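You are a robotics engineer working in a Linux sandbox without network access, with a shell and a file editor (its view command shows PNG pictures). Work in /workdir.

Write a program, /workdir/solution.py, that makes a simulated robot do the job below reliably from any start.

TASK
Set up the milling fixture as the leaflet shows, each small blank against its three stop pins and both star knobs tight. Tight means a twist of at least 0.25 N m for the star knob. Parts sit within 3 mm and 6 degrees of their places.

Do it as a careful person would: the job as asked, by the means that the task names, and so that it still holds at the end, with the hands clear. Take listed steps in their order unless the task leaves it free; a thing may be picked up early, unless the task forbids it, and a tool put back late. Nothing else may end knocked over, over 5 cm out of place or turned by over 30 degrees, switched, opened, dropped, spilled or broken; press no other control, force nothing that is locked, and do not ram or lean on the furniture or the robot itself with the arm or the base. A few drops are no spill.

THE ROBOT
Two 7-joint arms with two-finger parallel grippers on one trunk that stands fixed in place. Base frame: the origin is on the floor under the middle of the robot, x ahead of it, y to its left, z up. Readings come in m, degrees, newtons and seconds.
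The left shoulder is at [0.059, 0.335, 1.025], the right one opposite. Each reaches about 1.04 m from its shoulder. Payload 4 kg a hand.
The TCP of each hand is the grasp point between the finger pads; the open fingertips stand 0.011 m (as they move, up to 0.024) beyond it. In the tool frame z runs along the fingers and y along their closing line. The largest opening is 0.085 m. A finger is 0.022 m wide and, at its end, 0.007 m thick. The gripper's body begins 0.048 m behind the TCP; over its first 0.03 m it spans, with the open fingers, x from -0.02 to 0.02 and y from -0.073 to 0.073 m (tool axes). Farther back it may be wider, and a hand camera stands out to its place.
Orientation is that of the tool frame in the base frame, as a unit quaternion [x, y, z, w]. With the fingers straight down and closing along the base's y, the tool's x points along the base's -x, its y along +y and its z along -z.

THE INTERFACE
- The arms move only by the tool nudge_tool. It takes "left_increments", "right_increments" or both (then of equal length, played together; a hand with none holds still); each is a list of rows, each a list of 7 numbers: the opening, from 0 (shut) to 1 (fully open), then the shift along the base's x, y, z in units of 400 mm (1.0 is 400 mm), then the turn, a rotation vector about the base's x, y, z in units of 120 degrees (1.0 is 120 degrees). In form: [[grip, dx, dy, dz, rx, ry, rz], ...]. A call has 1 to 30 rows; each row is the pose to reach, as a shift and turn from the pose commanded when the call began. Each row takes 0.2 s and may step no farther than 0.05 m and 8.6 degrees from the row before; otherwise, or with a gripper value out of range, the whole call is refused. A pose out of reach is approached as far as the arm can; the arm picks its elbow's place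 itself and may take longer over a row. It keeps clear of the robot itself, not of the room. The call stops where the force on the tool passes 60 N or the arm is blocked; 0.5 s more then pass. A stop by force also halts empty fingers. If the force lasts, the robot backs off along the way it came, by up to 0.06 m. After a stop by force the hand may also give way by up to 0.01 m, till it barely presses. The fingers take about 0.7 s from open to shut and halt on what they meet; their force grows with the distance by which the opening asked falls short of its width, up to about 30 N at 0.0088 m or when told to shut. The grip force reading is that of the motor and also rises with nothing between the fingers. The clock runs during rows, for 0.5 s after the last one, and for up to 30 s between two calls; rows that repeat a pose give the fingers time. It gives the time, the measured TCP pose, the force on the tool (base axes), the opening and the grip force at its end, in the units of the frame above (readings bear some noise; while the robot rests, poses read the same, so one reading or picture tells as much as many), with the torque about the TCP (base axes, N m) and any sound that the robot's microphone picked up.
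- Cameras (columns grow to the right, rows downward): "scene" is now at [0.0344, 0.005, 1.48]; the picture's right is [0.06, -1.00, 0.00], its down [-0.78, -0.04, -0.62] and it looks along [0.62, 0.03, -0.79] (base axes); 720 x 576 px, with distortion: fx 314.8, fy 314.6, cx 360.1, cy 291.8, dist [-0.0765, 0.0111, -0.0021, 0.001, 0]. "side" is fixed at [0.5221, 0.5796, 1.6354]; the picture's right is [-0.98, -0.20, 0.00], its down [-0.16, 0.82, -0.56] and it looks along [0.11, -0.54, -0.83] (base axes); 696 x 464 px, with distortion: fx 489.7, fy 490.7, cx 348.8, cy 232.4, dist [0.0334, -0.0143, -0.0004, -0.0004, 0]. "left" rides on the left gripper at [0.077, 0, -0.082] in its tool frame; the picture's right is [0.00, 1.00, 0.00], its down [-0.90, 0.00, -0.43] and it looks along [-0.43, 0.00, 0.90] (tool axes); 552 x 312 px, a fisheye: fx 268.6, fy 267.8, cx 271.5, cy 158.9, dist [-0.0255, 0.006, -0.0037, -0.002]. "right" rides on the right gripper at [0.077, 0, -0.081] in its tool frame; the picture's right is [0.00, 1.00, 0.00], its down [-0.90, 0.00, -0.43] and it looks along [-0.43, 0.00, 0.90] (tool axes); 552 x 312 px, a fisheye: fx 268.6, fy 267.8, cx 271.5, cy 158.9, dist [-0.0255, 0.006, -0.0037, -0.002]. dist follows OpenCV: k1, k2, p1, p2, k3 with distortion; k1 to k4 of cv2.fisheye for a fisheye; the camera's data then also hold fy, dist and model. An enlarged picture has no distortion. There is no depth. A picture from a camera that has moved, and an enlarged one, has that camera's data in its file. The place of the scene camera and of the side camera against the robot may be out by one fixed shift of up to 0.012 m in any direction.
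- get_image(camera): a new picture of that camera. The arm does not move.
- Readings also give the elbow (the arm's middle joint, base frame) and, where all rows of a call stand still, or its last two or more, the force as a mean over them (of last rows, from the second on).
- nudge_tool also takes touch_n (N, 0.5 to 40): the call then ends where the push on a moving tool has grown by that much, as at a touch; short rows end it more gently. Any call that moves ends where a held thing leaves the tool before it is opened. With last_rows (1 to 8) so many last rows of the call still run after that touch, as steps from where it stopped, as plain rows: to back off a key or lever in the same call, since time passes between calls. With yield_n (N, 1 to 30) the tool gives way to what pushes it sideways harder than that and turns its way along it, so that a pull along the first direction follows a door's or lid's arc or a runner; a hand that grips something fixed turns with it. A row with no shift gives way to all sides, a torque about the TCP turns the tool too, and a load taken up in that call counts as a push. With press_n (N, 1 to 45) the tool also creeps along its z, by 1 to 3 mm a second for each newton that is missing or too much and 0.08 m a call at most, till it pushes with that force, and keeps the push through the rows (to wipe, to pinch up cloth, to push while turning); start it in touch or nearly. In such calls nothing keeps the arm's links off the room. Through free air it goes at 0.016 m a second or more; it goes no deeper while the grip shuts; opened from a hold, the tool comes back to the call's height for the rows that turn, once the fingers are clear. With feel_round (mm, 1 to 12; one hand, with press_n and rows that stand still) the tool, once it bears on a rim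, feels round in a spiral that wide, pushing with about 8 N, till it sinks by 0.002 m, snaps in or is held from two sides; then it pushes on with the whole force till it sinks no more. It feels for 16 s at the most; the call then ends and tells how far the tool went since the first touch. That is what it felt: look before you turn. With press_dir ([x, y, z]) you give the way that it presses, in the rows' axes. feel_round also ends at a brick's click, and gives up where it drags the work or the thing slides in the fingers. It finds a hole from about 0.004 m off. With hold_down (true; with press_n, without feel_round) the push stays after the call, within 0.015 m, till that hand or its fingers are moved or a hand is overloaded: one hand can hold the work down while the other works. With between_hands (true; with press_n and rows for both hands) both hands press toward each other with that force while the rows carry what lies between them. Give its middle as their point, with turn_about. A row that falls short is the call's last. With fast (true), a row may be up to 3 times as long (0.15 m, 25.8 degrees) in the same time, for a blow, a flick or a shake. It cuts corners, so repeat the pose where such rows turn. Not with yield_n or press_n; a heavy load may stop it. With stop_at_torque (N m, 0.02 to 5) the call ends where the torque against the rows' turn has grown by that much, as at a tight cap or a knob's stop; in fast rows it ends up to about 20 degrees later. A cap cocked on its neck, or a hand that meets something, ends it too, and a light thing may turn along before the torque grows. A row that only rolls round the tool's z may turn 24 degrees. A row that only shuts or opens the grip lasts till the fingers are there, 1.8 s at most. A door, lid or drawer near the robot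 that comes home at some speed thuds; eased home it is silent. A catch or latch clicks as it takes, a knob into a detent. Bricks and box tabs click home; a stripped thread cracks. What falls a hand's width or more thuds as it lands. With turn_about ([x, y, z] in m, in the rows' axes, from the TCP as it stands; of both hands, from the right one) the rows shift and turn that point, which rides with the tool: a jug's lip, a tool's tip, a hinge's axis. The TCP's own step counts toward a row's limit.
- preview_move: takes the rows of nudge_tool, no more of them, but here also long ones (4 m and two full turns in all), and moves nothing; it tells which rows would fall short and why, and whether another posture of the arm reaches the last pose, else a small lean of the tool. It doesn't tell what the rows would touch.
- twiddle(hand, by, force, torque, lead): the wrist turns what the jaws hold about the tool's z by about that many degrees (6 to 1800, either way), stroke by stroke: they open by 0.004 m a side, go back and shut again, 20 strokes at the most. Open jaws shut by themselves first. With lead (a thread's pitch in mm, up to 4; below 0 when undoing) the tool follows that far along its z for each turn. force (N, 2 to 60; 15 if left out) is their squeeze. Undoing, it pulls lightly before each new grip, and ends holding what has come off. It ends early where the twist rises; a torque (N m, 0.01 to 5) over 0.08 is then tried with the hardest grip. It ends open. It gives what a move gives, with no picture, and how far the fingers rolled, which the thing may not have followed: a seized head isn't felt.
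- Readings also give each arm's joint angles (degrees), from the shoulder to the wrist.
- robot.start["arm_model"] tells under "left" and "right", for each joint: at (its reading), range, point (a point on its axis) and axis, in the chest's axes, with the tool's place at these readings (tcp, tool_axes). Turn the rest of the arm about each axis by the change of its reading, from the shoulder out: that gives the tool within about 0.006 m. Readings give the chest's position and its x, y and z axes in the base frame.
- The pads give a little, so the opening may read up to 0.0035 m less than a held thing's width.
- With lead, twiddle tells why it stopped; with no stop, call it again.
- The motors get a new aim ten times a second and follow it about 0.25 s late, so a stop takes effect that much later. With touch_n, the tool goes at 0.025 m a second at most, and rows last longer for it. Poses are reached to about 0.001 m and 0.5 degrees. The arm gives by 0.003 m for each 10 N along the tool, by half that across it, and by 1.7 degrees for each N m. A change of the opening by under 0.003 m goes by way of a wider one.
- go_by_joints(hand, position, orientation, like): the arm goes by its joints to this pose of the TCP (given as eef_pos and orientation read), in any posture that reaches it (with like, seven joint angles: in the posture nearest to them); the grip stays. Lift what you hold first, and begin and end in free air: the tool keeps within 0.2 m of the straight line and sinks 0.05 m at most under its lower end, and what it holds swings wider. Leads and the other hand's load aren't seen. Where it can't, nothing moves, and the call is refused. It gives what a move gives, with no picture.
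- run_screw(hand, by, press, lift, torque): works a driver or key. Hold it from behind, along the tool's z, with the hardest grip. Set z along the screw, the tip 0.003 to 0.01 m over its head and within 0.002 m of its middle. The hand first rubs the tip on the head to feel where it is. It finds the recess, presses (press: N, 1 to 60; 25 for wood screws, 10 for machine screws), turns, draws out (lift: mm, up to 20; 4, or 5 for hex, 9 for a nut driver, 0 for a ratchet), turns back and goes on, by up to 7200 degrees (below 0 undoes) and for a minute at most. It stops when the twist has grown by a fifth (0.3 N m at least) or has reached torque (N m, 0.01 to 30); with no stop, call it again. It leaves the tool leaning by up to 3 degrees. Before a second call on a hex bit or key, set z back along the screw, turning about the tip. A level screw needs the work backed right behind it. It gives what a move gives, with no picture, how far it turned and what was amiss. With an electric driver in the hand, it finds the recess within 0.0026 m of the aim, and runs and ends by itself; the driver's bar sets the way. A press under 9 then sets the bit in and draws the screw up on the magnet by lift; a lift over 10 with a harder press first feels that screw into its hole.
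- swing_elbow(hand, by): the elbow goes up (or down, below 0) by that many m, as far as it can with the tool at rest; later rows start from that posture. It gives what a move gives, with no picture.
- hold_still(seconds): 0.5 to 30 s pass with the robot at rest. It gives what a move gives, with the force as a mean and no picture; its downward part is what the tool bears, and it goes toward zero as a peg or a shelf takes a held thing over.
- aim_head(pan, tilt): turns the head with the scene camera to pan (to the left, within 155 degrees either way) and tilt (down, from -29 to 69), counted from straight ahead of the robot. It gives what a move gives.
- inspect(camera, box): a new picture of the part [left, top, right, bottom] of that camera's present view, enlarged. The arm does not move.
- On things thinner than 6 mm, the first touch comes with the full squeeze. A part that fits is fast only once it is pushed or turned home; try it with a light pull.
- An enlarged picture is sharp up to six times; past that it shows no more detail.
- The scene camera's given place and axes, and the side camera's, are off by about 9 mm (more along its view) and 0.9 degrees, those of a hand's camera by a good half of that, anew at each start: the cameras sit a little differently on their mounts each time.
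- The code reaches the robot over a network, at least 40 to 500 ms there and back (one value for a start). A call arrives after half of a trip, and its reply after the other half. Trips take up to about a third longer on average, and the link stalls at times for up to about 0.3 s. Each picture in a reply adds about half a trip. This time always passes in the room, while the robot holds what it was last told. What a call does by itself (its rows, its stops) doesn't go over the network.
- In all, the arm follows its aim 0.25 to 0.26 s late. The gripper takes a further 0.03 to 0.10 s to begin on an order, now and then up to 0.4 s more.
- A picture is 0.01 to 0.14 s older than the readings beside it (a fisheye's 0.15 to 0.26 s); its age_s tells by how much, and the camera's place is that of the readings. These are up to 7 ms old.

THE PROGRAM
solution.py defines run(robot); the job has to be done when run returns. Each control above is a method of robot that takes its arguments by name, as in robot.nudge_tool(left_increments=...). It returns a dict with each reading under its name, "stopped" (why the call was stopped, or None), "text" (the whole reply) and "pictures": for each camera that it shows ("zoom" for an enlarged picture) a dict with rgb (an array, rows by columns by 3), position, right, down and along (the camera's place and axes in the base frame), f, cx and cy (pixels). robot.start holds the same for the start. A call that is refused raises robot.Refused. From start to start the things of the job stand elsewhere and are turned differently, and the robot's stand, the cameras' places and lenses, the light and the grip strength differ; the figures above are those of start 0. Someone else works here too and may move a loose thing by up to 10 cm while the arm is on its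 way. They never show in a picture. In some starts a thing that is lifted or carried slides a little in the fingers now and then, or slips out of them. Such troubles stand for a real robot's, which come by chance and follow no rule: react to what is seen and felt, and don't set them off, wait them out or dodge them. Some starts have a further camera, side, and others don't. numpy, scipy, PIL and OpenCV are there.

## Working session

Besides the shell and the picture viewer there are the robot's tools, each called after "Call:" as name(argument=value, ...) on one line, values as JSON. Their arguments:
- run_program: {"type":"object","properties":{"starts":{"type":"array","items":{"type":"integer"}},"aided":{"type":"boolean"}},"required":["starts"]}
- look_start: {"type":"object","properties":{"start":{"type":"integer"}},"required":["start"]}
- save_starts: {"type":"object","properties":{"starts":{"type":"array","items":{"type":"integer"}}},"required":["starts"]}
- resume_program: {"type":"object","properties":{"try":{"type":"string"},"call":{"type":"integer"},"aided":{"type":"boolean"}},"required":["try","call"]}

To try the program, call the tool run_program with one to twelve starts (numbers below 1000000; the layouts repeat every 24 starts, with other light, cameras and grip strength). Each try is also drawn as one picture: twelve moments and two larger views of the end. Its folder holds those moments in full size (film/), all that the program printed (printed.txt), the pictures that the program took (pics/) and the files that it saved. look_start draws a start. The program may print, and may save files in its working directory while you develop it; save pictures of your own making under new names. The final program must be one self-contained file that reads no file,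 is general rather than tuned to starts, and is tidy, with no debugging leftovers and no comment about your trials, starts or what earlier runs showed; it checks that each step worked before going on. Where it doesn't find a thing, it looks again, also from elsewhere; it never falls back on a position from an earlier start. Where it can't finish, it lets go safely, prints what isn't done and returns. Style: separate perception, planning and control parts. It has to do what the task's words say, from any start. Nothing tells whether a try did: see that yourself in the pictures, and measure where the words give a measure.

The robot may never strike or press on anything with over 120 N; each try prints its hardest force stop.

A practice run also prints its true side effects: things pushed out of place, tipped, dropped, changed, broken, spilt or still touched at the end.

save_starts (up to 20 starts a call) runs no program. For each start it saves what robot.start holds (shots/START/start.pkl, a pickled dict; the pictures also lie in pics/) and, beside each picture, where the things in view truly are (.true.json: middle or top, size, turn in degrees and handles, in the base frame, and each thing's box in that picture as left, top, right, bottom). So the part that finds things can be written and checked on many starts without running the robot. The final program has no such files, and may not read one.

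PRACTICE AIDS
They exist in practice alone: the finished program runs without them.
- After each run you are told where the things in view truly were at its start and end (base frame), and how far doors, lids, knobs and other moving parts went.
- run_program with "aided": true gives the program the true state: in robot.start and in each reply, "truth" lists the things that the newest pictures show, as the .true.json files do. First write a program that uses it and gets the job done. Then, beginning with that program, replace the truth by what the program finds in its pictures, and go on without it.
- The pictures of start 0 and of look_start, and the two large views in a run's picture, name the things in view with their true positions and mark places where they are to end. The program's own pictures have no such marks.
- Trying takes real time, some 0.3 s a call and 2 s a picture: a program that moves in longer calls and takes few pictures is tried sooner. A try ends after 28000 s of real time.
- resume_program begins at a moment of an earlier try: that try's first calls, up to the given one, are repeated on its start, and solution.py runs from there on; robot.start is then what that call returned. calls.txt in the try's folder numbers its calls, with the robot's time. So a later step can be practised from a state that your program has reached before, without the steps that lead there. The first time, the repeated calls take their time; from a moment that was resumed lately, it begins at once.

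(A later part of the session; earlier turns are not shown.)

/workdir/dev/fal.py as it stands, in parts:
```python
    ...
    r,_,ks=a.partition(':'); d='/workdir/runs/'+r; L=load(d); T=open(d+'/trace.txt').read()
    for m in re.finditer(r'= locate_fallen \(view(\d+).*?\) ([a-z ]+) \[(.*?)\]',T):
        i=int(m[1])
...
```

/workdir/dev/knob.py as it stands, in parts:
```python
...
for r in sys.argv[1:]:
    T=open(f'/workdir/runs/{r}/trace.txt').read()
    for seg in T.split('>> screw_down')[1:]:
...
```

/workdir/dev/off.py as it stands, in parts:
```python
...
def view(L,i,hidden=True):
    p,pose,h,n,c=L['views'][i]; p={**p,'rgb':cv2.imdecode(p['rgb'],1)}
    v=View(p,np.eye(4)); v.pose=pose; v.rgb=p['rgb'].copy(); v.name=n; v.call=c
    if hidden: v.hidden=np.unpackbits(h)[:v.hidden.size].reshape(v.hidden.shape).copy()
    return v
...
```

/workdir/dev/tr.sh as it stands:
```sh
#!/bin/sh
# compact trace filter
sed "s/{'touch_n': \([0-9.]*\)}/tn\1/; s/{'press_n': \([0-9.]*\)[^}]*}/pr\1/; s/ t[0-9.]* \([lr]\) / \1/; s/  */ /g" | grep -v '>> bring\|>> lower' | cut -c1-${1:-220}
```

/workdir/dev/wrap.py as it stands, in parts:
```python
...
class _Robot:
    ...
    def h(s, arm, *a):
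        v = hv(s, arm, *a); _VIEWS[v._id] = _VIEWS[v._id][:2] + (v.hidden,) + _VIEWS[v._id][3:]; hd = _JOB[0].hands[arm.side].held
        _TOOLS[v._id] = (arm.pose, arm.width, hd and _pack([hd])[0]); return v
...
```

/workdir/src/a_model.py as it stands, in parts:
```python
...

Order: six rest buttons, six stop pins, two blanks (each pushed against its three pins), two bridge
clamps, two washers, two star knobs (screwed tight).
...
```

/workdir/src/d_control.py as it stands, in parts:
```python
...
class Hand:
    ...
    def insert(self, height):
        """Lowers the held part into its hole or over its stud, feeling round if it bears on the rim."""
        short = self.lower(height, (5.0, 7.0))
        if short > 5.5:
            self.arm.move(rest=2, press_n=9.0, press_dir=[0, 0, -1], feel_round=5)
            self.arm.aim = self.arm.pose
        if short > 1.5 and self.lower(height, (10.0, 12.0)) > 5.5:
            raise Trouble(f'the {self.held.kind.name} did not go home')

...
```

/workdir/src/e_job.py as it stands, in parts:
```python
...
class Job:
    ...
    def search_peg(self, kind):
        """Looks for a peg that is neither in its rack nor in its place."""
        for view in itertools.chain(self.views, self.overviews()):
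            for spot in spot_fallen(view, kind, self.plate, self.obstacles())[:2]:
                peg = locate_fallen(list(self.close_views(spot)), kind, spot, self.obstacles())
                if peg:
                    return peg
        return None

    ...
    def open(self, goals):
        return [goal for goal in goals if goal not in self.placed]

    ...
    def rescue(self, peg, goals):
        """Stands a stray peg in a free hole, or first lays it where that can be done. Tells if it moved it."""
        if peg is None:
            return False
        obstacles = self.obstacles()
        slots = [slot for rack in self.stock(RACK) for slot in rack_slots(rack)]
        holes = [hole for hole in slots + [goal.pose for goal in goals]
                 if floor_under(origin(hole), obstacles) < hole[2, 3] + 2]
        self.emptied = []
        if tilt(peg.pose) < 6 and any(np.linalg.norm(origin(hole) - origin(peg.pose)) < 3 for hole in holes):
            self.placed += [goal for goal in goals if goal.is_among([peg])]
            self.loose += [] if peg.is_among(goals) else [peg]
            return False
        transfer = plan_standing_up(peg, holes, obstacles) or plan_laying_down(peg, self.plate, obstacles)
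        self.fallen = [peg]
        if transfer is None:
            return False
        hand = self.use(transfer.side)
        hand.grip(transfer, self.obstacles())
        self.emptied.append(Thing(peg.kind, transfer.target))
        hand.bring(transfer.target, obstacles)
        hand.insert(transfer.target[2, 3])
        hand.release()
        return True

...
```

```bash
cd /workdir/dev; cat > ev.py <<'E'
"""ev.py RUN... : compact story of the troubles"""
import sys,re
for r in sys.argv[1:]:
    print('=====',r); call=0; last=None; seen=set(); pend=[]
    def out(s):
        global last
        if s!=last: print(call,s)
        last=s
    for l in open(f'/workdir/runs/{r}/trace.txt'):
        l=l.strip(); m=re.match(r'(\d+) t',l)
        if m:
            call=int(m[1])
            if 'feel_round' in l: out('feel '+l[l.index('<'):][:260])
            continue
        rd=lambda s:re.sub(r'(\d)\.\d+',r'\1',s).replace('rest button','B').replace('stop pin','P')
        if l.startswith('## DROP'): out('DROP')
        elif l.startswith('!! advance') or 'Error' in l: out(l[11:])
        elif l.startswith('= locate_fallen'):
            res=l.split('-> ')[1].rsplit(' ',1)[0]; v=re.search(r'view(\d+)',l); sp=rd(re.search(r'\[.*?\]',l)[0])
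            if ' t0.0' in res or not v: continue
            key=re.sub(r'\d\b','',sp+rd(res))
            if key not in seen: out(f'v{v[1]} '+(sp if res=='None' else '')+rd(res))
            seen.add(key)
        elif l.startswith(('= plan_standing','= plan_laying')):
            m=re.search(r"Transfer\('(\w).*?<.*?>, <.* h(\S+) t(\S+)>, (\S+), (<.*?>), (\S+),",l)
            if m: out(f'   {l[7:12]} {m[1]} gh{m[2]} gt{m[3]} w{m[4]} {rd(m[5])} c{m[6]}')
            elif 'laying' in l: out('   no plan')
E
python3 ev.py 018_start2 018_start6 018_start5 018_start9
```

```text
===== 018_start2
49 DROP
50 Trouble a rest button slipped out of the fingers
69 DROP
70 Trouble a rest button slipped out of the fingers
89 DROP
90 Trouble a rest button slipped out of the fingers
141 Trouble no rest button lies where it can be taken
209 DROP
210 Trouble a stop pin slipped out of the fingers
219 v65 P<783 113 771 h-112 t90>
219    no plan
219 Trouble no stop pin lies where it can be taken
229 v71 P<783 113 771 h-112 t90>
229    no plan
229 Trouble no stop pin lies where it can be taken
239 v77 P<784 113 771 h67 t90>
239    no plan
239 Trouble no stop pin lies where it can be taken
249    no plan
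249 Trouble no stop pin lies where it can be taken
259    no plan
259 Trouble no stop pin lies where it can be taken
269    no plan
269 Trouble no stop pin lies where it can be taken
279 v101 P<783 113 771 h68 t90>
279    no plan
279 Trouble no stop pin lies where it can be taken
289    no plan
289 Trouble no stop pin lies where it can be taken
299    no plan
299 Trouble no stop pin lies where it can be taken
309    no plan
309 Trouble no stop pin lies where it can be taken
319    no plan
319 Trouble no stop pin lies where it can be taken
329    no plan
329 Trouble no stop pin lies where it can be taken
339    no plan
339 Trouble no stop pin lies where it can be taken
===== 018_start6
47 DROP
48 Trouble a rest button slipped out of the fingers
57    stand l gh180.0 gt5.0 w16 <639 225 759 h169 t0> c1.39
73 feel <649.2 223.6 797.1 h-10.9 t5.4> F [-0.2  0.2  7.6] T [0.12, 0.08, -0.02] w16.0/37   ['the left tool went since the first touch: [0.0053, -0.0015, 0.0]']
75 Trouble the rest button did not go home
90    layin r gh0.0 gt60.0 w16 <574 -350 752 h75 t65> c5.37
112 v36 B<577 -346 748 h73 t90>
112    stand r gh0.0 gt60.0 w16 <688 -0 770 h30 t0> c6.77
133    layin r gh-0.0 gt40.0 w16 <599 -350 752 h75 t65> c1.47
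152 v48 B<598 -353 748 h77 t90>
152    stand r gh0.0 gt60.0 w16 <688 -0 770 h30 t0> c6.10
197 Trouble no rest button lies where it can be taken
235 DROP
236 Trouble a rest button slipped out of the fingers
246    layin l gh-0.0 gt40.0 w16 <574 450 752 h90 t65> c1.62
274 DROP
275 Trouble a rest button slipped out of the fingers
285 v89 B<724 107 773 h-45 t90>
285    layin l gh180.0 gt70.0 w16 <574 475 748 h15 t90> c0.20
304 v95 B<573 475 748 h14 t90>
304    stand l gh0.0 gt60.0 w16 <639 224 764 h-11 t0> c5.47
337 Trouble no rest button lies where it can be taken
362 DROP
363 Trouble a stop pin slipped out of the fingers
402 DROP
403 Trouble a stop pin slipped out of the fingers
===== 018_start5
37 DROP
38 Trouble a rest button slipped out of the fingers
48 v20 B<731 43 770 h121 t90>
48    stand l gh-180.0 gt30.0 w16 <608 233 759 h122 t0> c9.08
54 Trouble a rest button slipped out of the fingers
64    layin l gh0.0 gt40.0 w16 <574 449 751 h90 t65> c1.60
83 v32 B<570 455 748 h-86 t90>
83    stand l gh-0.0 gt60.0 w16 <722 93 770 h-14 t0> c6.60
103    layin l gh0.0 gt40.0 w16 <574 449 751 h90 t65> c1.62
122 v44 B<572 446 748 h87 t90>
122    stand l gh0.0 gt60.0 w16 <722 93 770 h-14 t0> c5.97
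126 Trouble the fingers missed the rest button
138 v50 B<562 383 748 h-141 t90>
138    stand l gh0.0 gt60.0 w16 <722 93 770 h-14 t0> c5.52
158    layin l gh0.0 gt40.0 w16 <574 449 751 h90 t65> c1.56
178 v62 B<572 446 748 h-89 t90>
178    stand l gh0.0 gt60.0 w16 <722 93 770 h-14 t0> c6.04
197    layin l gh0.0 gt40.0 w16 <574 449 751 h90 t65> c1.65
217 v74 B<574 446 748 h90 t90>
217    stand l gh-0.0 gt60.0 w16 <722 93 770 h-14 t0> c6.04
237    layin l gh0.0 gt40.0 w16 <574 449 751 h90 t65> c1.55
259    stand l gh0.0 gt60.0 w16 <722 93 770 h-14 t0> c6.03
279    layin l gh-0.0 gt40.0 w16 <574 449 751 h90 t65> c1.59
285 Trouble a rest button slipped out of the fingers
318 DROP
319 Trouble a stop pin slipped out of the fingers
328 v104 P<689 87 771 h74 t90>
328    stand l gh0.0 gt60.0 w12 <688 -32 766 h-29 t0> c3.55
334 Trouble a stop pin slipped out of the fingers
344 v110 P<754 178 746 h75 t90>
344    layin l gh180.0 gt70.0 w12 <574 474 746 h15 t90> c2.63
363 v116 P<574 475 746 h15 t90>
363    stand l gh0.0 gt60.0 w12 <688 -32 766 h-29 t0> c2.57
382 v122 [703 -32 771]None
389 v125 [1042  456  746]None
411 v135 [698 -40 771]None
421 v139 [694 -20 771]None
432 v144 [960 -51 819]None
452 DROP
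453 Trouble a stop pin slipped out of the fingers
463 v153 P<788 -88 746 h-1 t90>
463    no plan
478 Trouble no stop pin lies where it can be taken
487 v160 P<788 -88 746 h178 t90>
487    no plan
487 Trouble no stop pin lies where it can be taken
497    no plan
497 Trouble no stop pin lies where it can be taken
507 v172 P<788 -88 746 h178 t90>
507    no plan
507 Trouble no stop pin lies where it can be taken
517    no plan
517 Trouble no stop pin lies where it can be taken
528    no plan
528 Trouble no stop pin lies where it can be taken
538    no plan
538 Trouble no stop pin lies where it can be taken
548    no plan
548 Trouble no stop pin lies where it can be taken
558    no plan
558 Trouble no stop pin lies where it can be taken
===== 018_start9
47 DROP
48 Trouble a rest button slipped out of the fingers
75 DROP
76 Trouble a rest button slipped out of the fingers
85    layin r gh-0.0 gt40.0 w16 <674 -375 751 h75 t65> c1.58
105 v37 B<674 -379 748 h72 t90>
105    stand r gh0.0 gt60.0 w16 <561 223 763 h49 t0> c6.21
143 DROP
144 Trouble a rest button slipped out of the fingers
153    stand l gh180.0 gt20.0 w16 <606 226 761 h169 t0> c1.01
164 feel <611.8 224.8 807.0 h-10.6 t20.5> F [-0.4  0.1  7.8] T [0.08, -0.05, -0.05] w16.0/35   ['the left tool went since the first touch: [0.0051, -0.0023, -0.0001]']
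166 Trouble the rest button did not go home
182 v58 B<680 58 773 h-34 t90>
182    layin l gh180.0 gt30.0 w16 <574 474 748 h15 t90> c5.10
201 v64 B<575 474 748 h14 t90>
201    stand l gh-0.0 gt60.0 w16 <722 93 770 h-15 t0> c5.54
220    layin l gh-0.0 gt40.0 w16 <574 449 751 h90 t65> c1.56
242 v76 B<574 444 748 h88 t90>
242    stand l gh-0.0 gt60.0 w16 <722 93 770 h-15 t0> c6.00
261    layin l gh0.0 gt40.0 w16 <574 449 751 h90 t65> c1.52
282 v88 B<574 444 748 h87 t90>
282    stand l gh-0.0 gt60.0 w16 <722 93 770 h-15 t0> c5.98
301    layin l gh-0.0 gt40.0 w16 <574 449 751 h90 t65> c1.54
321 v100 B<574 444 748 h-90 t90>
321    stand l gh0.0 gt60.0 w16 <722 93 770 h-15 t0> c6.01
351 DROP
352 Trouble a stop pin slipped out of the fingers
361 v111 P<600 -214 764 h-98 t90>
361    layin r gh110.0 gt90.0 w40.00 <574 -350 746 h-90 t90> c3.14
365 Trouble the fingers missed the stop pin
376 v117 P<612 -201 764 h-107 t90>
376    stand r gh-0.0 gt60.0 w12 <688 -32 766 h30 t0> c9.64
395 v123 [704 -33 771]None
408 v129 [1043  455  746]None
426 v138 [889.   81 817]None
436 v142 [698 -41 771]None
446 v146 [695 -21 771]None
495 DROP
496 Trouble a stop pin slipped out of the fingers
505 v159 P<711 -127 746 h75 t90>
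505    layin r gh180.0 gt70.0 w12 <574 -325 746 h0 t90> c0.85
524 v165 P<576 -326 746 h-0 t90>
524    stand r gh0.0 gt60.0 w12 <621 -245 760 h9 t0> c2.20
554 Trouble no stop pin lies where it can be taken
586 v189 [1043  453.   746]None
598    layin r gh0.0 gt40.0 w12 <574 -375 756 h75 t65> c1.63
620 v200 P<569 -392 746 h77 t90>
620    stand r gh0.0 gt60.0 w12 <622 -246 760 h9 t0> c3.09
```

```bash
cd /workdir/dev; for r in 2 6 5 9; do grep "= settled" ../runs/018_start$r/trace.txt | grep "t0.0> 0" | sed 's/.*settled //; s/rest button/B/g; s/stop pin/P/g; s/\[[0-9]*\]//' | head -7; done; awk '/^57 t|^58 t/,/^80 t/' ../runs/018_start6/trace.txt | grep -v '>>' | ./tr.sh 150
```

```text
B<629.3 296.6 758.4 h12.1 t3.8>  -> B<629.0 296.6 758.4 h-167.9 t0.0> 0.0s
B<629.3 296.4 758.6 h17.6 t4.5>  -> B<628.8 296.3 758.6 h-162.4 t0.0> 0.0s
B<629.2 296.6 758.8 h10.9 t3.8>  -> B<628.8 296.6 758.8 h-169.1 t0.0> 0.0s
B<629.0 296.6 758.8 h33.9 t3.5>  -> B<628.7 296.4 758.8 h-146.1 t0.0> 0.0s
B<621.7 342.4 758.9 h27.6 t2.7>  -> B<621.5 342.2 758.9 h-152.4 t0.0> 0.0s
B<635.1 251.6 758.7 h16.8 t3.1>  -> B<634.8 251.5 758.7 h-163.2 t0.0> 0.0s
B<655.8 314.8 759.2 h21.0 t2.5>  -> B<655.5 314.8 759.2 h-159.0 t0.0> 0.0s
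B<714.5 17.4 766.0 h16.2 t0.4>  -> B<714.5 17.4 766.0 h-163.8 t0.0> 0.0s
B<711.7 17.4 775.5 h-100.1 t1.5>  -> B<711.7 17.6 777.1 h-100.1 t0.0> 0.0s
B<688.1 0.4 773.7 h-2.1 t3.4>  -> B<687.8 0.4 773.7 h-2.1 t0.0> 0.0s
B<687.3 -0.2 764.0 h3.6 t9.4>  -> B<688.2 -0.1 764.0 h3.6 t0.0> 0.0s
B<656.0 314.8 758.7 h19.0 t2.9>  -> B<655.7 314.8 758.7 h-161.0 t0.0> 0.0s
B<647.2 269.6 758.9 h6.5 t2.8>  -> B<646.9 269.6 758.9 h-173.5 t0.0> 0.0s
B<740.5 79.8 773.9 h-97.5 t1.7>  -> B<740.5 79.6 773.9 h82.5 t0.0> 0.0s
B<722.2 93.7 772.5 h171.5 t3.6>  -> B<721.8 93.8 772.6 h-8.5 t0.0> 0.0s
B<722.1 93.9 772.6 h-3.3 t3.7>  -> B<721.8 93.9 772.6 h-3.3 t0.0> 0.0s
B<722.2 93.8 772.7 h169.8 t4.9>  -> B<721.8 93.8 772.7 h-10.2 t0.0> 0.0s
B<721.8 93.8 772.9 h-2.4 t0.6>  -> B<721.8 93.8 772.9 h-2.4 t0.0> 0.0s
B<722.0 94.0 773.0 h173.6 t2.3>  -> B<721.8 94.0 773.0 h-6.4 t0.0> 0.0s
B<599.6 318.9 758.7 h12.9 t3.3>  -> B<599.3 318.8 758.7 h-167.1 t0.0> 0.0s
B<599.7 318.9 758.5 h30.0 t3.8>  -> B<599.4 318.7 758.5 h-150.0 t0.0> 0.0s
B<723.0 -14.6 772.5 h2.1 t5.4>  -> B<722.5 -14.6 772.5 h2.1 t0.0> 0.0s
B<602.9 272.7 759.0 h30.8 t3.1>  -> B<602.6 272.5 759.0 h-149.2 t0.0> 0.0s
B<667.2 69.0 774.9 h-154.3 t3.3>  -> B<667.0 68.9 776.7 h-154.3 t0.0> 0.0s
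B<722.6 93.1 773.7 h-3.7 t3.4>  -> B<722.2 93.1 773.7 h-3.7 t0.0> 0.0s
B<722.3 93.4 773.5 h1.0 t2.8>  -> B<722.0 93.4 773.5 h1.0 t0.0> 0.0s
57 r n6 g70 d[-59.3 35.2 -18.9] <662.0 -12.9 839.4 h30.2 t45.0> F [ 0.2 -0.2 0.4] T [0.0, 0.04, 0.0] w70.4/0 
 = settled rest button<714.5 17.4 766.0 h16.2 t0.4> [48] -> rest button<714.5 17.4 766.0 h-163.8 t0.0> 0.0s
 = locate_fallen (view23, view24, view25) rest button [714.7 18.1 773.7] [48] -> rest button<714.5 17.4 766.0 h-163.8 t0.0> 0.3s
 = search_peg rest button -> rest button<714.5 17.4 766.0 h-163.8 t0.0> 0.5s
 = plan_standing_up rest button<714.5 17.4 766.0 h-163.8 t0.0> [10] [48] -> Transfer('left', rest button<714.5 17.4 766.0 h166.2 t0.0>, <-3.4 0.0 25.9
59 r n18 g70 d[-162.6 -437.9 159.8] <500.4 -450.2 1001.2 h-14.9 t15.0> F [-0.2 -0.3 0.7] T [0.01, 0.0, -0.03] w70.4/0 q [-17, 12, -3, 102, 1, 49, 0] 
60 l n19 g27 d[ 217.7 -433.3 -181.6] <717.6 14.2 819.1 h-13.5 t4.8> F [ 0.2 -0.5 -0.4] T [-0.03, 0.02, 0.0] w27.5/0 q [24, 69, -5, 29, 6, 76, -14] 
 = locate view26 rest button<714.5 17.4 766.0 h166.2 t0.0> 7.00 -> (<719.1 16.4 766.0 h166.2 t0.0>, 0.60) 0.0s
62 l n7 g27 d[ 4.6 -0.7 -26.6] tn5.0 <722.3 15.6 791.1 h-13.5 t4.8> F [-0.1 -0.1 -0.7] T [0.07, 0.01, 0.01] w27.5/0 
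63 l n2 g27 d[ 0. -0. 0.6] <722.4 15.6 792.9 h-14.0 t4.8> F [-0.4 0.9 -0.5] T [0.04, 0.0, 0.0] w27.5/0 
64 l n2 g27 d[-0.1 -0. -0.8] <722.3 15.6 791.5 h-14.0 t4.8> F [0.4 0.2 0.1] T [-0.02, -0.01, -0.02] w27.5/0 
65 l n3 g0 d[0. 0. 0.] <722.2 15.6 791.5 h-14.0 t5.4> F [ 0.2 -0.1 -0.3] T [-0.03, 0.0, -0.02] w16.0/36 
66 l n5 g0 d[ 0. 0. 19.5] <723.1 16.7 811.8 h-14.0 t5.4> F [-0.5 0.8 -0.9] T [0.03, 0.03, -0.03] w16.0/37 
 truth rest button [0.716, 0.019, 0.796] yaw -75.0 tilt 179 
67 l n14 g0 d[-79.8 208.6 -3. ] <641.6 223.3 806.8 h-10.7 t5.1> F [ 0.4 -0.1 -0.9] T [-0.01, 0.0, -0.02] w16.0/37 q [6, 48, -7, 78, 7, 47, -5] 
 truth rest button [0.634, 0.225, 0.791] yaw -72.0 tilt 179 
68 l n3 g0 d[ 0.2 0.2 -8.8] tn4.0 <642.7 223.3 798.9 h-10.7 t5.1> F [ 0. -0.3 -1.1] T [0.02, 0.03, 0.0] w16.0/36 
 truth rest button [0.635, 0.225, 0.783] yaw -72.0 tilt 179 
69 l n2 g0 d[-0.1 0.9 0.3] <641.7 224.4 799.4 h-11.2 t5.1> F [-0.3 0.3 0.4] T [0.03, 0.0, -0.03] w16.0/36 
70 l n2 g0 d[ 0.7 -0. -0.1] <642.6 224.2 799.0 h-11.2 t5.1> F [-0.5 -0.8 0. ] T [0.03, -0.03, 0.02] w16.0/37 
71 l n8 g0 d[ 0. 0. -14.2] tn5.0 <643.5 225.2 797.1 h-11.2 t5.1> F [ 0.6 0.2 -0.5] T [0.03, -0.01, 0.01] w16.0/37 STOP touch 
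 truth rest button [0.636, 0.227, 0.782] yaw -72.0 tilt 180 
72 l n7 g0 d[ 0. 0. -12.3] tn7.0 <643.8 225.0 797.1 h-11.2 t5.1> F [0.3 0.5 1.8] T [0.02, 0.0, 0.0] w16.0/37 STOP touch 
 = lower 759.31 (5.00, 7.00) -> 12.32 0.0s
73 l n2 g0 d[0. 0. 0.] pr9.0 <649.2 223.6 797.1 h-10.9 t5.4> F [-0.2 0.2 7.6] T [0.12, 0.08, -0.02] w16.0/37 ['the left tool went since the first touc
 truth rest button [0.642, 0.225, 0.781] yaw -72.0 tilt 180 
74 l n7 g0 d[ 0. 0. -12.3] tn10.0 <649.7 223.1 796.6 h-10.9 t5.5> F [-0.2 -0.4 0.1] T [-0.05, 0.02, 0.01] w15.3/37 STOP touch 
 truth rest button [0.642, 0.225, 0.784] yaw -71.0 tilt 178 
75 l n7 g0 d[ 0. 0. -11.8] tn12.0 <650.7 222.7 793.9 h-10.9 t5.5> F [-0.2 -0.7 1.3] T [-0.01, 0.04, 0.01] w15.3/36 STOP touch 
 truth rest button [0.643, 0.224, 0.782] yaw -71.0 tilt 178 
 = lower 759.31 (10.00, 12.00) -> 9.09 0.0s
!! insert Trouble the rest button did not go home
!! rescue Trouble the rest button did not go home
!! advance Trouble the rest button did not go home
76 l n5 g0 d[ 0. 0. 19.5] <650.6 222.9 812.7 h-10.9 t5.5> F [ 0.3 0.6 -0.3] T [0.04, 0.01, 0.04] w15.3/37 
 truth rest button [0.643, 0.225, 0.8] yaw -71.0 tilt 178 
77 l n14 g0 d[ 71.5 -207.1 1.7] <721.6 14.5 815.7 h-14.1 t5.4> F [ 0.2 -0.4 -0.9] T [0.02, 0.04, -0.02] w15.3/37 q [24, 69, -5, 29, 6, 75, -13] 
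 truth rest button [0.714, 0.016, 0.803] yaw -74.0 tilt 178 
78 l n4 g0 d[ 0.1 0.2 -9.1] tn4.0 <722.2 15.4 805.8 h-14.1 t5.4> F [-0.1 -0.5 0.6] T [-0.03, 0.04, 0.0] w15.3/37 
 truth rest button [0.714, 0.018, 0.793] yaw -74.0 tilt 178 
79 l n8 g0 d[ 0. 0. -14.3] tn4.0 <721.8 15.4 791.0 h-14.1 t5.4> F [ 0.3 -0. -0.2] T [0.01, 0.02, -0.04] w15.3/36 
 truth rest button [0.714, 0.017, 0.779] yaw -74.0 tilt 178 
 = lower 766.01 (4.00, 6.00) -> -0.50 0.0s
80 l n3 g22 d[0. 0. 0.] <721.8 15.4 791.2 h-14.1 t5.4> F [-0.1 -0.1 -0. ] T [0.02, 0.01, 0.01] w22.6/0 
```

```bash
cd /workdir/dev; python3 fal.py 018_start2:65 018_start6:21 018_start5:20,32,38,104,122,153 018_start9:111,58
```

```text
018_start2 65 <783.9 113.2 771.1 h-112.0 t90.0> [0.18 0.12 0.18 0.18 0.12]
018_start5 20 <731.7 43.5 770.2 h121.4 t90.0> [0.09 0.1  0.09 0.09 0.09]
018_start5 32 <570.8 455.0 748.1 h-86.4 t90.0> [0.14 0.14 0.14 0.14 0.14]
018_start5 38 <721.8 93.8 772.6 h-8.5 t180.0> [0.1  0.1  0.1  0.1  0.11]
018_start5 104 <689.8 87.1 771.1 h74.8 t90.0> [0.21 0.21 0.16 0.21 0.15]
018_start5 122 None [0.94 0.93 0.94 0.93 0.94]
018_start5 153 <788.6 -88.5 746.1 h-1.7 t90.0> [0.21 0.21 0.25 0.26 0.21]
018_start9 58 <680.1 58.3 773.1 h-34.0 t90.0> [0.17 0.17 0.17 0.17 0.17]
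018_start9 111 <600.1 -214.8 764.4 h-98.7 t90.0> [0.12 0.16 0.12 0.12 0.17]
```

View /tmp/m0.png

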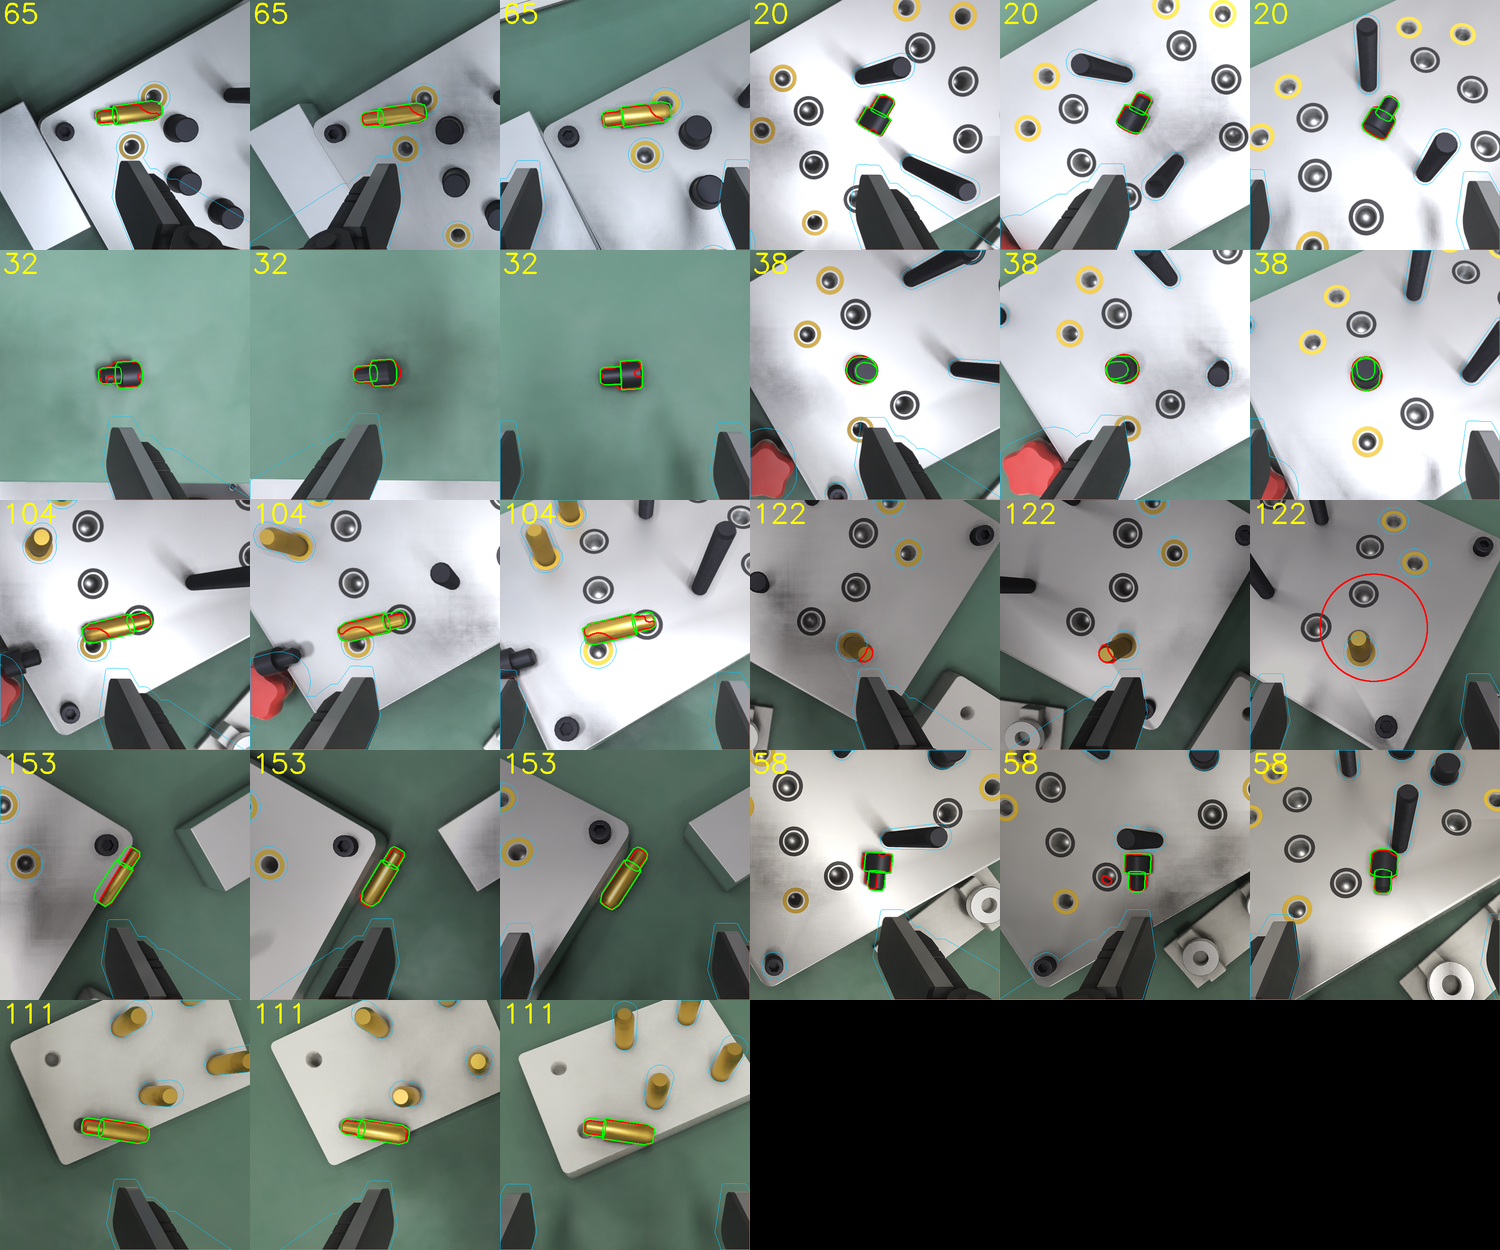

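```bash
cd /workdir/src && wc -l *.py && cat a_model.py
```

```text
  286 a_model.py
  505 b_perception.py
  287 c_planning.py
  302 d_control.py
  281 e_job.py
 1661 total
"""Set up the milling fixture as its leaflet shows.

Order: six rest buttons, six stop pins, two blanks (each pushed against its three pins), two bridge
clamps, two washers, two star knobs (screwed tight).

The file has five parts: models, perception, planning, control, and the job that ties them together.
Lengths are in mm and angles in degrees; a pose is a 4 x 4 matrix in the robot's base frame.
"""
import copy
import itertools
from dataclasses import dataclass, replace
from functools import lru_cache

import cv2
import numpy as np
from scipy.ndimage import map_coordinates
from scipy.optimize import least_squares, minimize
from scipy.spatial.transform import Rotation


class Trouble(Exception):
    """A step did not work as planned."""


# ======================================================================================================
# Models: poses, the fixture, its parts and the gripper
# ======================================================================================================

def shift(x=0.0, y=0.0, z=0.0):
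    pose = np.eye(4)
    pose[:3, 3] = x, y, z
    return pose


def turn(x=0.0, y=0.0, z=0.0):
    """The pose that turns by this rotation vector."""
    pose = np.eye(4)
    pose[:3, :3] = cv2.Rodrigues(np.radians([float(x), float(y), float(z)]))[0]
    return pose


def turn_about(point, vector):
    return shift(*point) @ turn(*vector) @ shift(*-np.asarray(point))


def inverse(pose):
    return np.linalg.inv(pose)


def apply(pose, points):
    return np.asarray(points) @ pose[:3, :3].T + pose[:3, 3]


def origin(pose):
    return pose[:3, 3].copy()


def heading(pose):
    """Direction of the pose's x axis, seen from above."""
    return np.degrees(np.arctan2(pose[1, 0], pose[0, 0]))


def tilt(pose):
    """Angle between the pose's z axis and the upright."""
    return np.degrees(np.arccos(np.clip(pose[2, 2], -1, 1)))


def wrap(angle, period=360.0):
    return (angle + period / 2) % period - period / 2


def difference(start, end):
    """Shift and rotation vector, in base axes, that lead from one pose to another."""
    rotation = Rotation.from_matrix(end[:3, :3] @ start[:3, :3].T)
    return origin(end) - origin(start), rotation.as_rotvec(degrees=True)


def blend(start, end, share):
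    offset, rotation = difference(start, end)
    return shift(*offset * share) @ turn_about(origin(start), rotation * share) @ start


def raised(pose, height):
    return shift(z=height) @ pose


def leaning(azimuth, lean):
    """Tool orientation with the fingers down and leaning toward the azimuth, the camera on top."""
    return turn(z=azimuth) @ turn(y=-lean) @ turn(x=180)


def circle(radius, z, count=48):
    angle = (np.arange(count) + 0.5) * 2 * np.pi / count
    return np.c_[radius * np.cos(angle), radius * np.sin(angle), np.full(count, float(z))]


def rounded_box(length, width, radius, z):
    corners = circle(radius, z, 24)
    return corners + np.sign(corners) * [length / 2 - radius, width / 2 - radius, 0]


def star(scale, z):
    """Outline of the star knob's five lobes, one of them on the x axis."""
    angle = np.arange(120) * 2 * np.pi / 120
    radius = scale * (17.7 + 1.7 * np.cos(5 * angle))
    return np.c_[radius * np.cos(angle), radius * np.sin(angle), np.full(120, float(z))]


@dataclass(frozen=True, eq=False)
class Kind:
    """A sort of thing. Its frame lies in the middle of the face it rests on, x along its length."""
    name: str
    length: float
    width: float
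    height: float
    corner: float               # radius of its corners, seen from above
    colour: str = 'grey'
    shank: float = 0.0          # length of the shank below the resting face
    period: float = 180.0       # turn after which it looks the same; 0 for a round thing
    hull: np.ndarray = None     # points whose silhouette is the edge that shows in pictures
    bore: float = 0.0           # radius of the hole through its top
    entry: float = 0.0          # height over its place at which it meets its hole, pins or stud


BUTTON = Kind('rest button', 16, 16, 11.5, 8, 'black', shank=11.5, period=0, entry=11.5,
              hull=np.r_[circle(8, 10.5), circle(7.2, 11.5)])
PIN = Kind('stop pin', 12, 12, 28.5, 6, 'brass', shank=11.5, period=0, entry=11.5,
           hull=np.r_[circle(6, 0), circle(6, 24), circle(4.2, 28.5)])
BLANK = Kind('small blank', 100, 44, 20, 0.5, entry=17, hull=rounded_box(99.8, 43.9, 0.5, 20))
CLAMP = Kind('bridge clamp', 112, 24, 14, 4, 'blue', bore=6, entry=26.5,
             hull=np.r_[rounded_box(112, 24, 4, 0), rounded_box(112, 24, 4, 14)])
WASHER = Kind('thick washer', 26, 26, 5, 13, period=0, bore=5.5, entry=12.5, hull=circle(12.6, 5))
KNOB = Kind('star knob', 39, 39, 31, 19.5, 'red', period=72, entry=7.5,
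            hull=np.r_[star(1, 20), star(1, 27), star(0.85, 31)])
RACK = Kind('rack', 136, 86, 18.3, 5, 'white',
            hull=np.r_[rounded_box(136, 86, 5, 0), rounded_box(136, 86, 5, 18)])
TRAY = Kind('washer tray', 100, 40, 4, 1, hull=rounded_box(100, 40, 1, 4))
RIB = Kind('rib of the washer tray', 14, 40, 12, 1)
PLATE = Kind('fixture plate', 160, 240, 0, 8)
STUD = Kind('stud', 10, 10, 58, 5, 'black')
SCREW = Kind('corner screw', 13, 13, 6, 6.5, 'black')
RING = Kind('yellow ring', 18, 18, 0, 9, 'brass')
BENCH = Kind('bench', 2000, 2000, 0, 1)


@dataclass(eq=False)
class Thing:
    kind: Kind
    pose: np.ndarray

    @property
    def top(self):
        return self.pose[2, 3] + self.kind.height

    def is_among(self, things):
        """Whether one of the things is of its kind and at its place."""
        return any(thing.kind is self.kind and distance_to(thing, origin(self.pose)) < 0 for thing in things)

    def points(self, depth=0.0):
        """Points round its top, and at a depth below the face it rests on."""
        kind = self.kind
        rim = rounded_box(kind.length, kind.width, kind.corner, 0)
        rim = np.concatenate([rim * [scale, 1, 1] for scale in (1, 0.6, 0.2)])
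        return apply(self.pose, np.r_[rim + [0, 0, kind.height], rim - [0, 0, depth]])


@lru_cache(maxsize=None)
def peg_solids(kind):
    """The head and the shank of a peg (a rest button or a stop pin), each as the points of a convex hull."""
    return (np.r_[circle(kind.width / 2, 0), kind.hull],
            np.r_[circle(4.9, 0), circle(4.9, 2 - kind.shank), circle(3.8, -kind.shank)])


# Places in the plate's frame, which lies in the middle of its top face.
PLATE_THICKNESS = 25.0
BUTTON_HOLES = [(30, -40), (-2, -54), (-36, -40), (30, 40), (-2, 54), (-36, 40)]
PIN_HOLES = [(56, 44), (34, 72), (-36, 72), (56, -44), (34, -72), (-36, -72)]
RINGS = np.array([(x, y, 0.0) for x, y in PIN_HOLES + BUTTON_HOLES])
BLANK_PLACES = [(0, 44), (0, -44)]
STUDS = [(32, 0), (-32, 0)]
SCREWS = list(itertools.product((-66, 66), (-106, 106)))
RACK_SLOTS = list(itertools.product((-46, 0, 46), (-23, 23)))
TRAY_SLOTS = [(-29, 0), (29, 0)]

THREAD_PITCH = 1.5
TIGHT = 0.25                    # N m

FULL_OPENING = 85.0
PAD_HALF_WIDTH = 11.0
CAMERA_ON_TOOL = np.array([77.0, 0.0, -82.0])
CAMERA_AXIS = np.array([-0.43, 0.0, 0.903])


def fingertip(opening):
    """How far the fingertips stand beyond the TCP; they swing forward as they close."""
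    return np.sqrt(57.5 ** 2 - (opening / 2 - 5.7) ** 2) - 33.0


@lru_cache(maxsize=None)
def gripper_blocks(opening):
    """The hand as convex blocks in the tool frame: (outline in y and z, lowest x, highest x)."""
    gap, tip = opening / 2, fingertip(opening)
    elbow = -66 - opening / 4
    finger = [
        ([(gap, tip), (gap + 7.5, tip), (gap + 7.5, tip - 38), (gap, tip - 38)], PAD_HALF_WIDTH),
        ([(gap + 7, tip - 6.5), (gap + 12.5, tip - 6.5), (gap + 14.5, tip - 12), (gap + 14.5, tip - 38),
          (gap + 7, tip - 38)], 7.5),
        ([(gap + 7, tip - 18), (gap + 14.5, tip - 18), (gap + 31, tip - 47), (gap + 32.5, tip - 52),
          (gap + 2, tip - 52), (gap + 2, tip - 40)], 11),
        ([(gap + 32.5, tip - 50), (66 + opening / 12, elbow), (52, elbow - 8), (gap + 20, tip - 52)], 11),
        ([(gap + 1.5, tip - 39), (gap + 14, tip - 39), (20, -78), (7, -78)], 16),
    ]
    blocks = [(np.array(outline) * [side, 1], -half, half) for outline, half in finger for side in (1, -1)]
    blocks.append((np.array([(-20, -51), (20, -51), (43, -86), (-43, -86)]), -20, 20))
    blocks.append((np.array([(-38, -105), (38, -105), (38, -150), (-38, -150)]), -38, 38))
    blocks.append((np.array([(-18, -86), (18, -86), (18, -125), (-18, -125)]), -57, -36))
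    blocks.append((np.array([(-22, -72), (22, -72), (22, -115), (-22, -115)]), 50, 104))
    return blocks


@lru_cache(maxsize=None)
def gripper_points(opening):
    """Points on the hand's surface, in the tool frame."""
    points = []
    for outline, low, high in gripper_blocks(opening):
        pitch = 3.5 if outline[:, 1].max() > -50 else 8.0
        for start, end in zip(outline, np.roll(outline, -1, axis=0)):
            edge = np.linspace(start, end, int(np.linalg.norm(end - start) / pitch) + 1, endpoint=False)
            for x in np.linspace(low, high, int((high - low) / pitch) + 2):
                points.append(np.c_[np.full(len(edge), x), edge])
    return np.concatenate(points)


def distance_to(thing, points):
    """Signed distance from points to a thing, taken as solid from its top down to the bench."""
    kind = thing.kind
    local = (points - thing.pose[:3, 3]) @ thing.pose[:3, :3]
    x = np.abs(local[..., 0]) - kind.length / 2 + kind.corner
    y = np.abs(local[..., 1]) - kind.width / 2 + kind.corner
    side = np.hypot(np.maximum(x, 0), np.maximum(y, 0)) + np.minimum(np.maximum(x, y), 0) - kind.corner
    up = local[..., 2] - kind.height
    return np.hypot(np.maximum(side, 0), np.maximum(up, 0)) + np.minimum(np.maximum(side, up), 0)


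def floor_under(point, things):
    """The height of the highest thing under a point."""
    return max(thing.top for thing in things if distance_to(thing, np.r_[point[:2], -1000]) < 0)


def bounds(peg):
    """An upright cylinder round a peg that lies in any way."""
    points = apply(peg.pose, np.concatenate(peg_solids(peg.kind)))
    low, high = points.min(axis=0), points.max(axis=0)
    radius = np.linalg.norm((points - (low + high) / 2)[:, :2], axis=1).max()
    return Thing(Kind('fallen peg', 2 * radius, 2 * radius, (high - low)[2] / 2, radius), shift(*(low + high) / 2))


def fixture_things(plate):
    """The bench and the bare fixture as obstacles."""
    return ([Thing(BENCH, raised(plate, -PLATE_THICKNESS)), Thing(PLATE, plate)]
            + [Thing(kind, plate @ shift(*at))
               for kind, places in ((STUD, STUDS), (SCREW, SCREWS), (RING, PIN_HOLES)) for at in places])


def press_on_pins(blank, plate):
    """How far a blank on the fixture stands past touching each of its three pins, were they fixed."""
    gaps = distance_to(blank, apply(plate, [(x, y, 0) for x, y in PIN_HOLES])) - PIN.width / 2
    return -np.sort(gaps)[:3]


def rack_slots(rack):
    return [rack.pose @ shift(*slot, RACK.height) for slot in RACK_SLOTS]


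def leaflet_steps(plate):
    """The leaflet's steps in their order, each as the list of its parts at their places."""
    on_blanks = BUTTON.height + BLANK.height
    layers = [(BUTTON, BUTTON_HOLES, 0, 0),
              (PIN, PIN_HOLES, 0, 0),
              (BLANK, BLANK_PLACES, BUTTON.height, 0),
              (CLAMP, STUDS, on_blanks, 90),
              (WASHER, STUDS, on_blanks + CLAMP.height, 0),
              (KNOB, STUDS, on_blanks + CLAMP.height + WASHER.height, 0)]
    return [[Thing(kind, plate @ shift(x, y, z) @ turn(z=yaw)) for x, y in places]
            for kind, places, z, yaw in layers]
```

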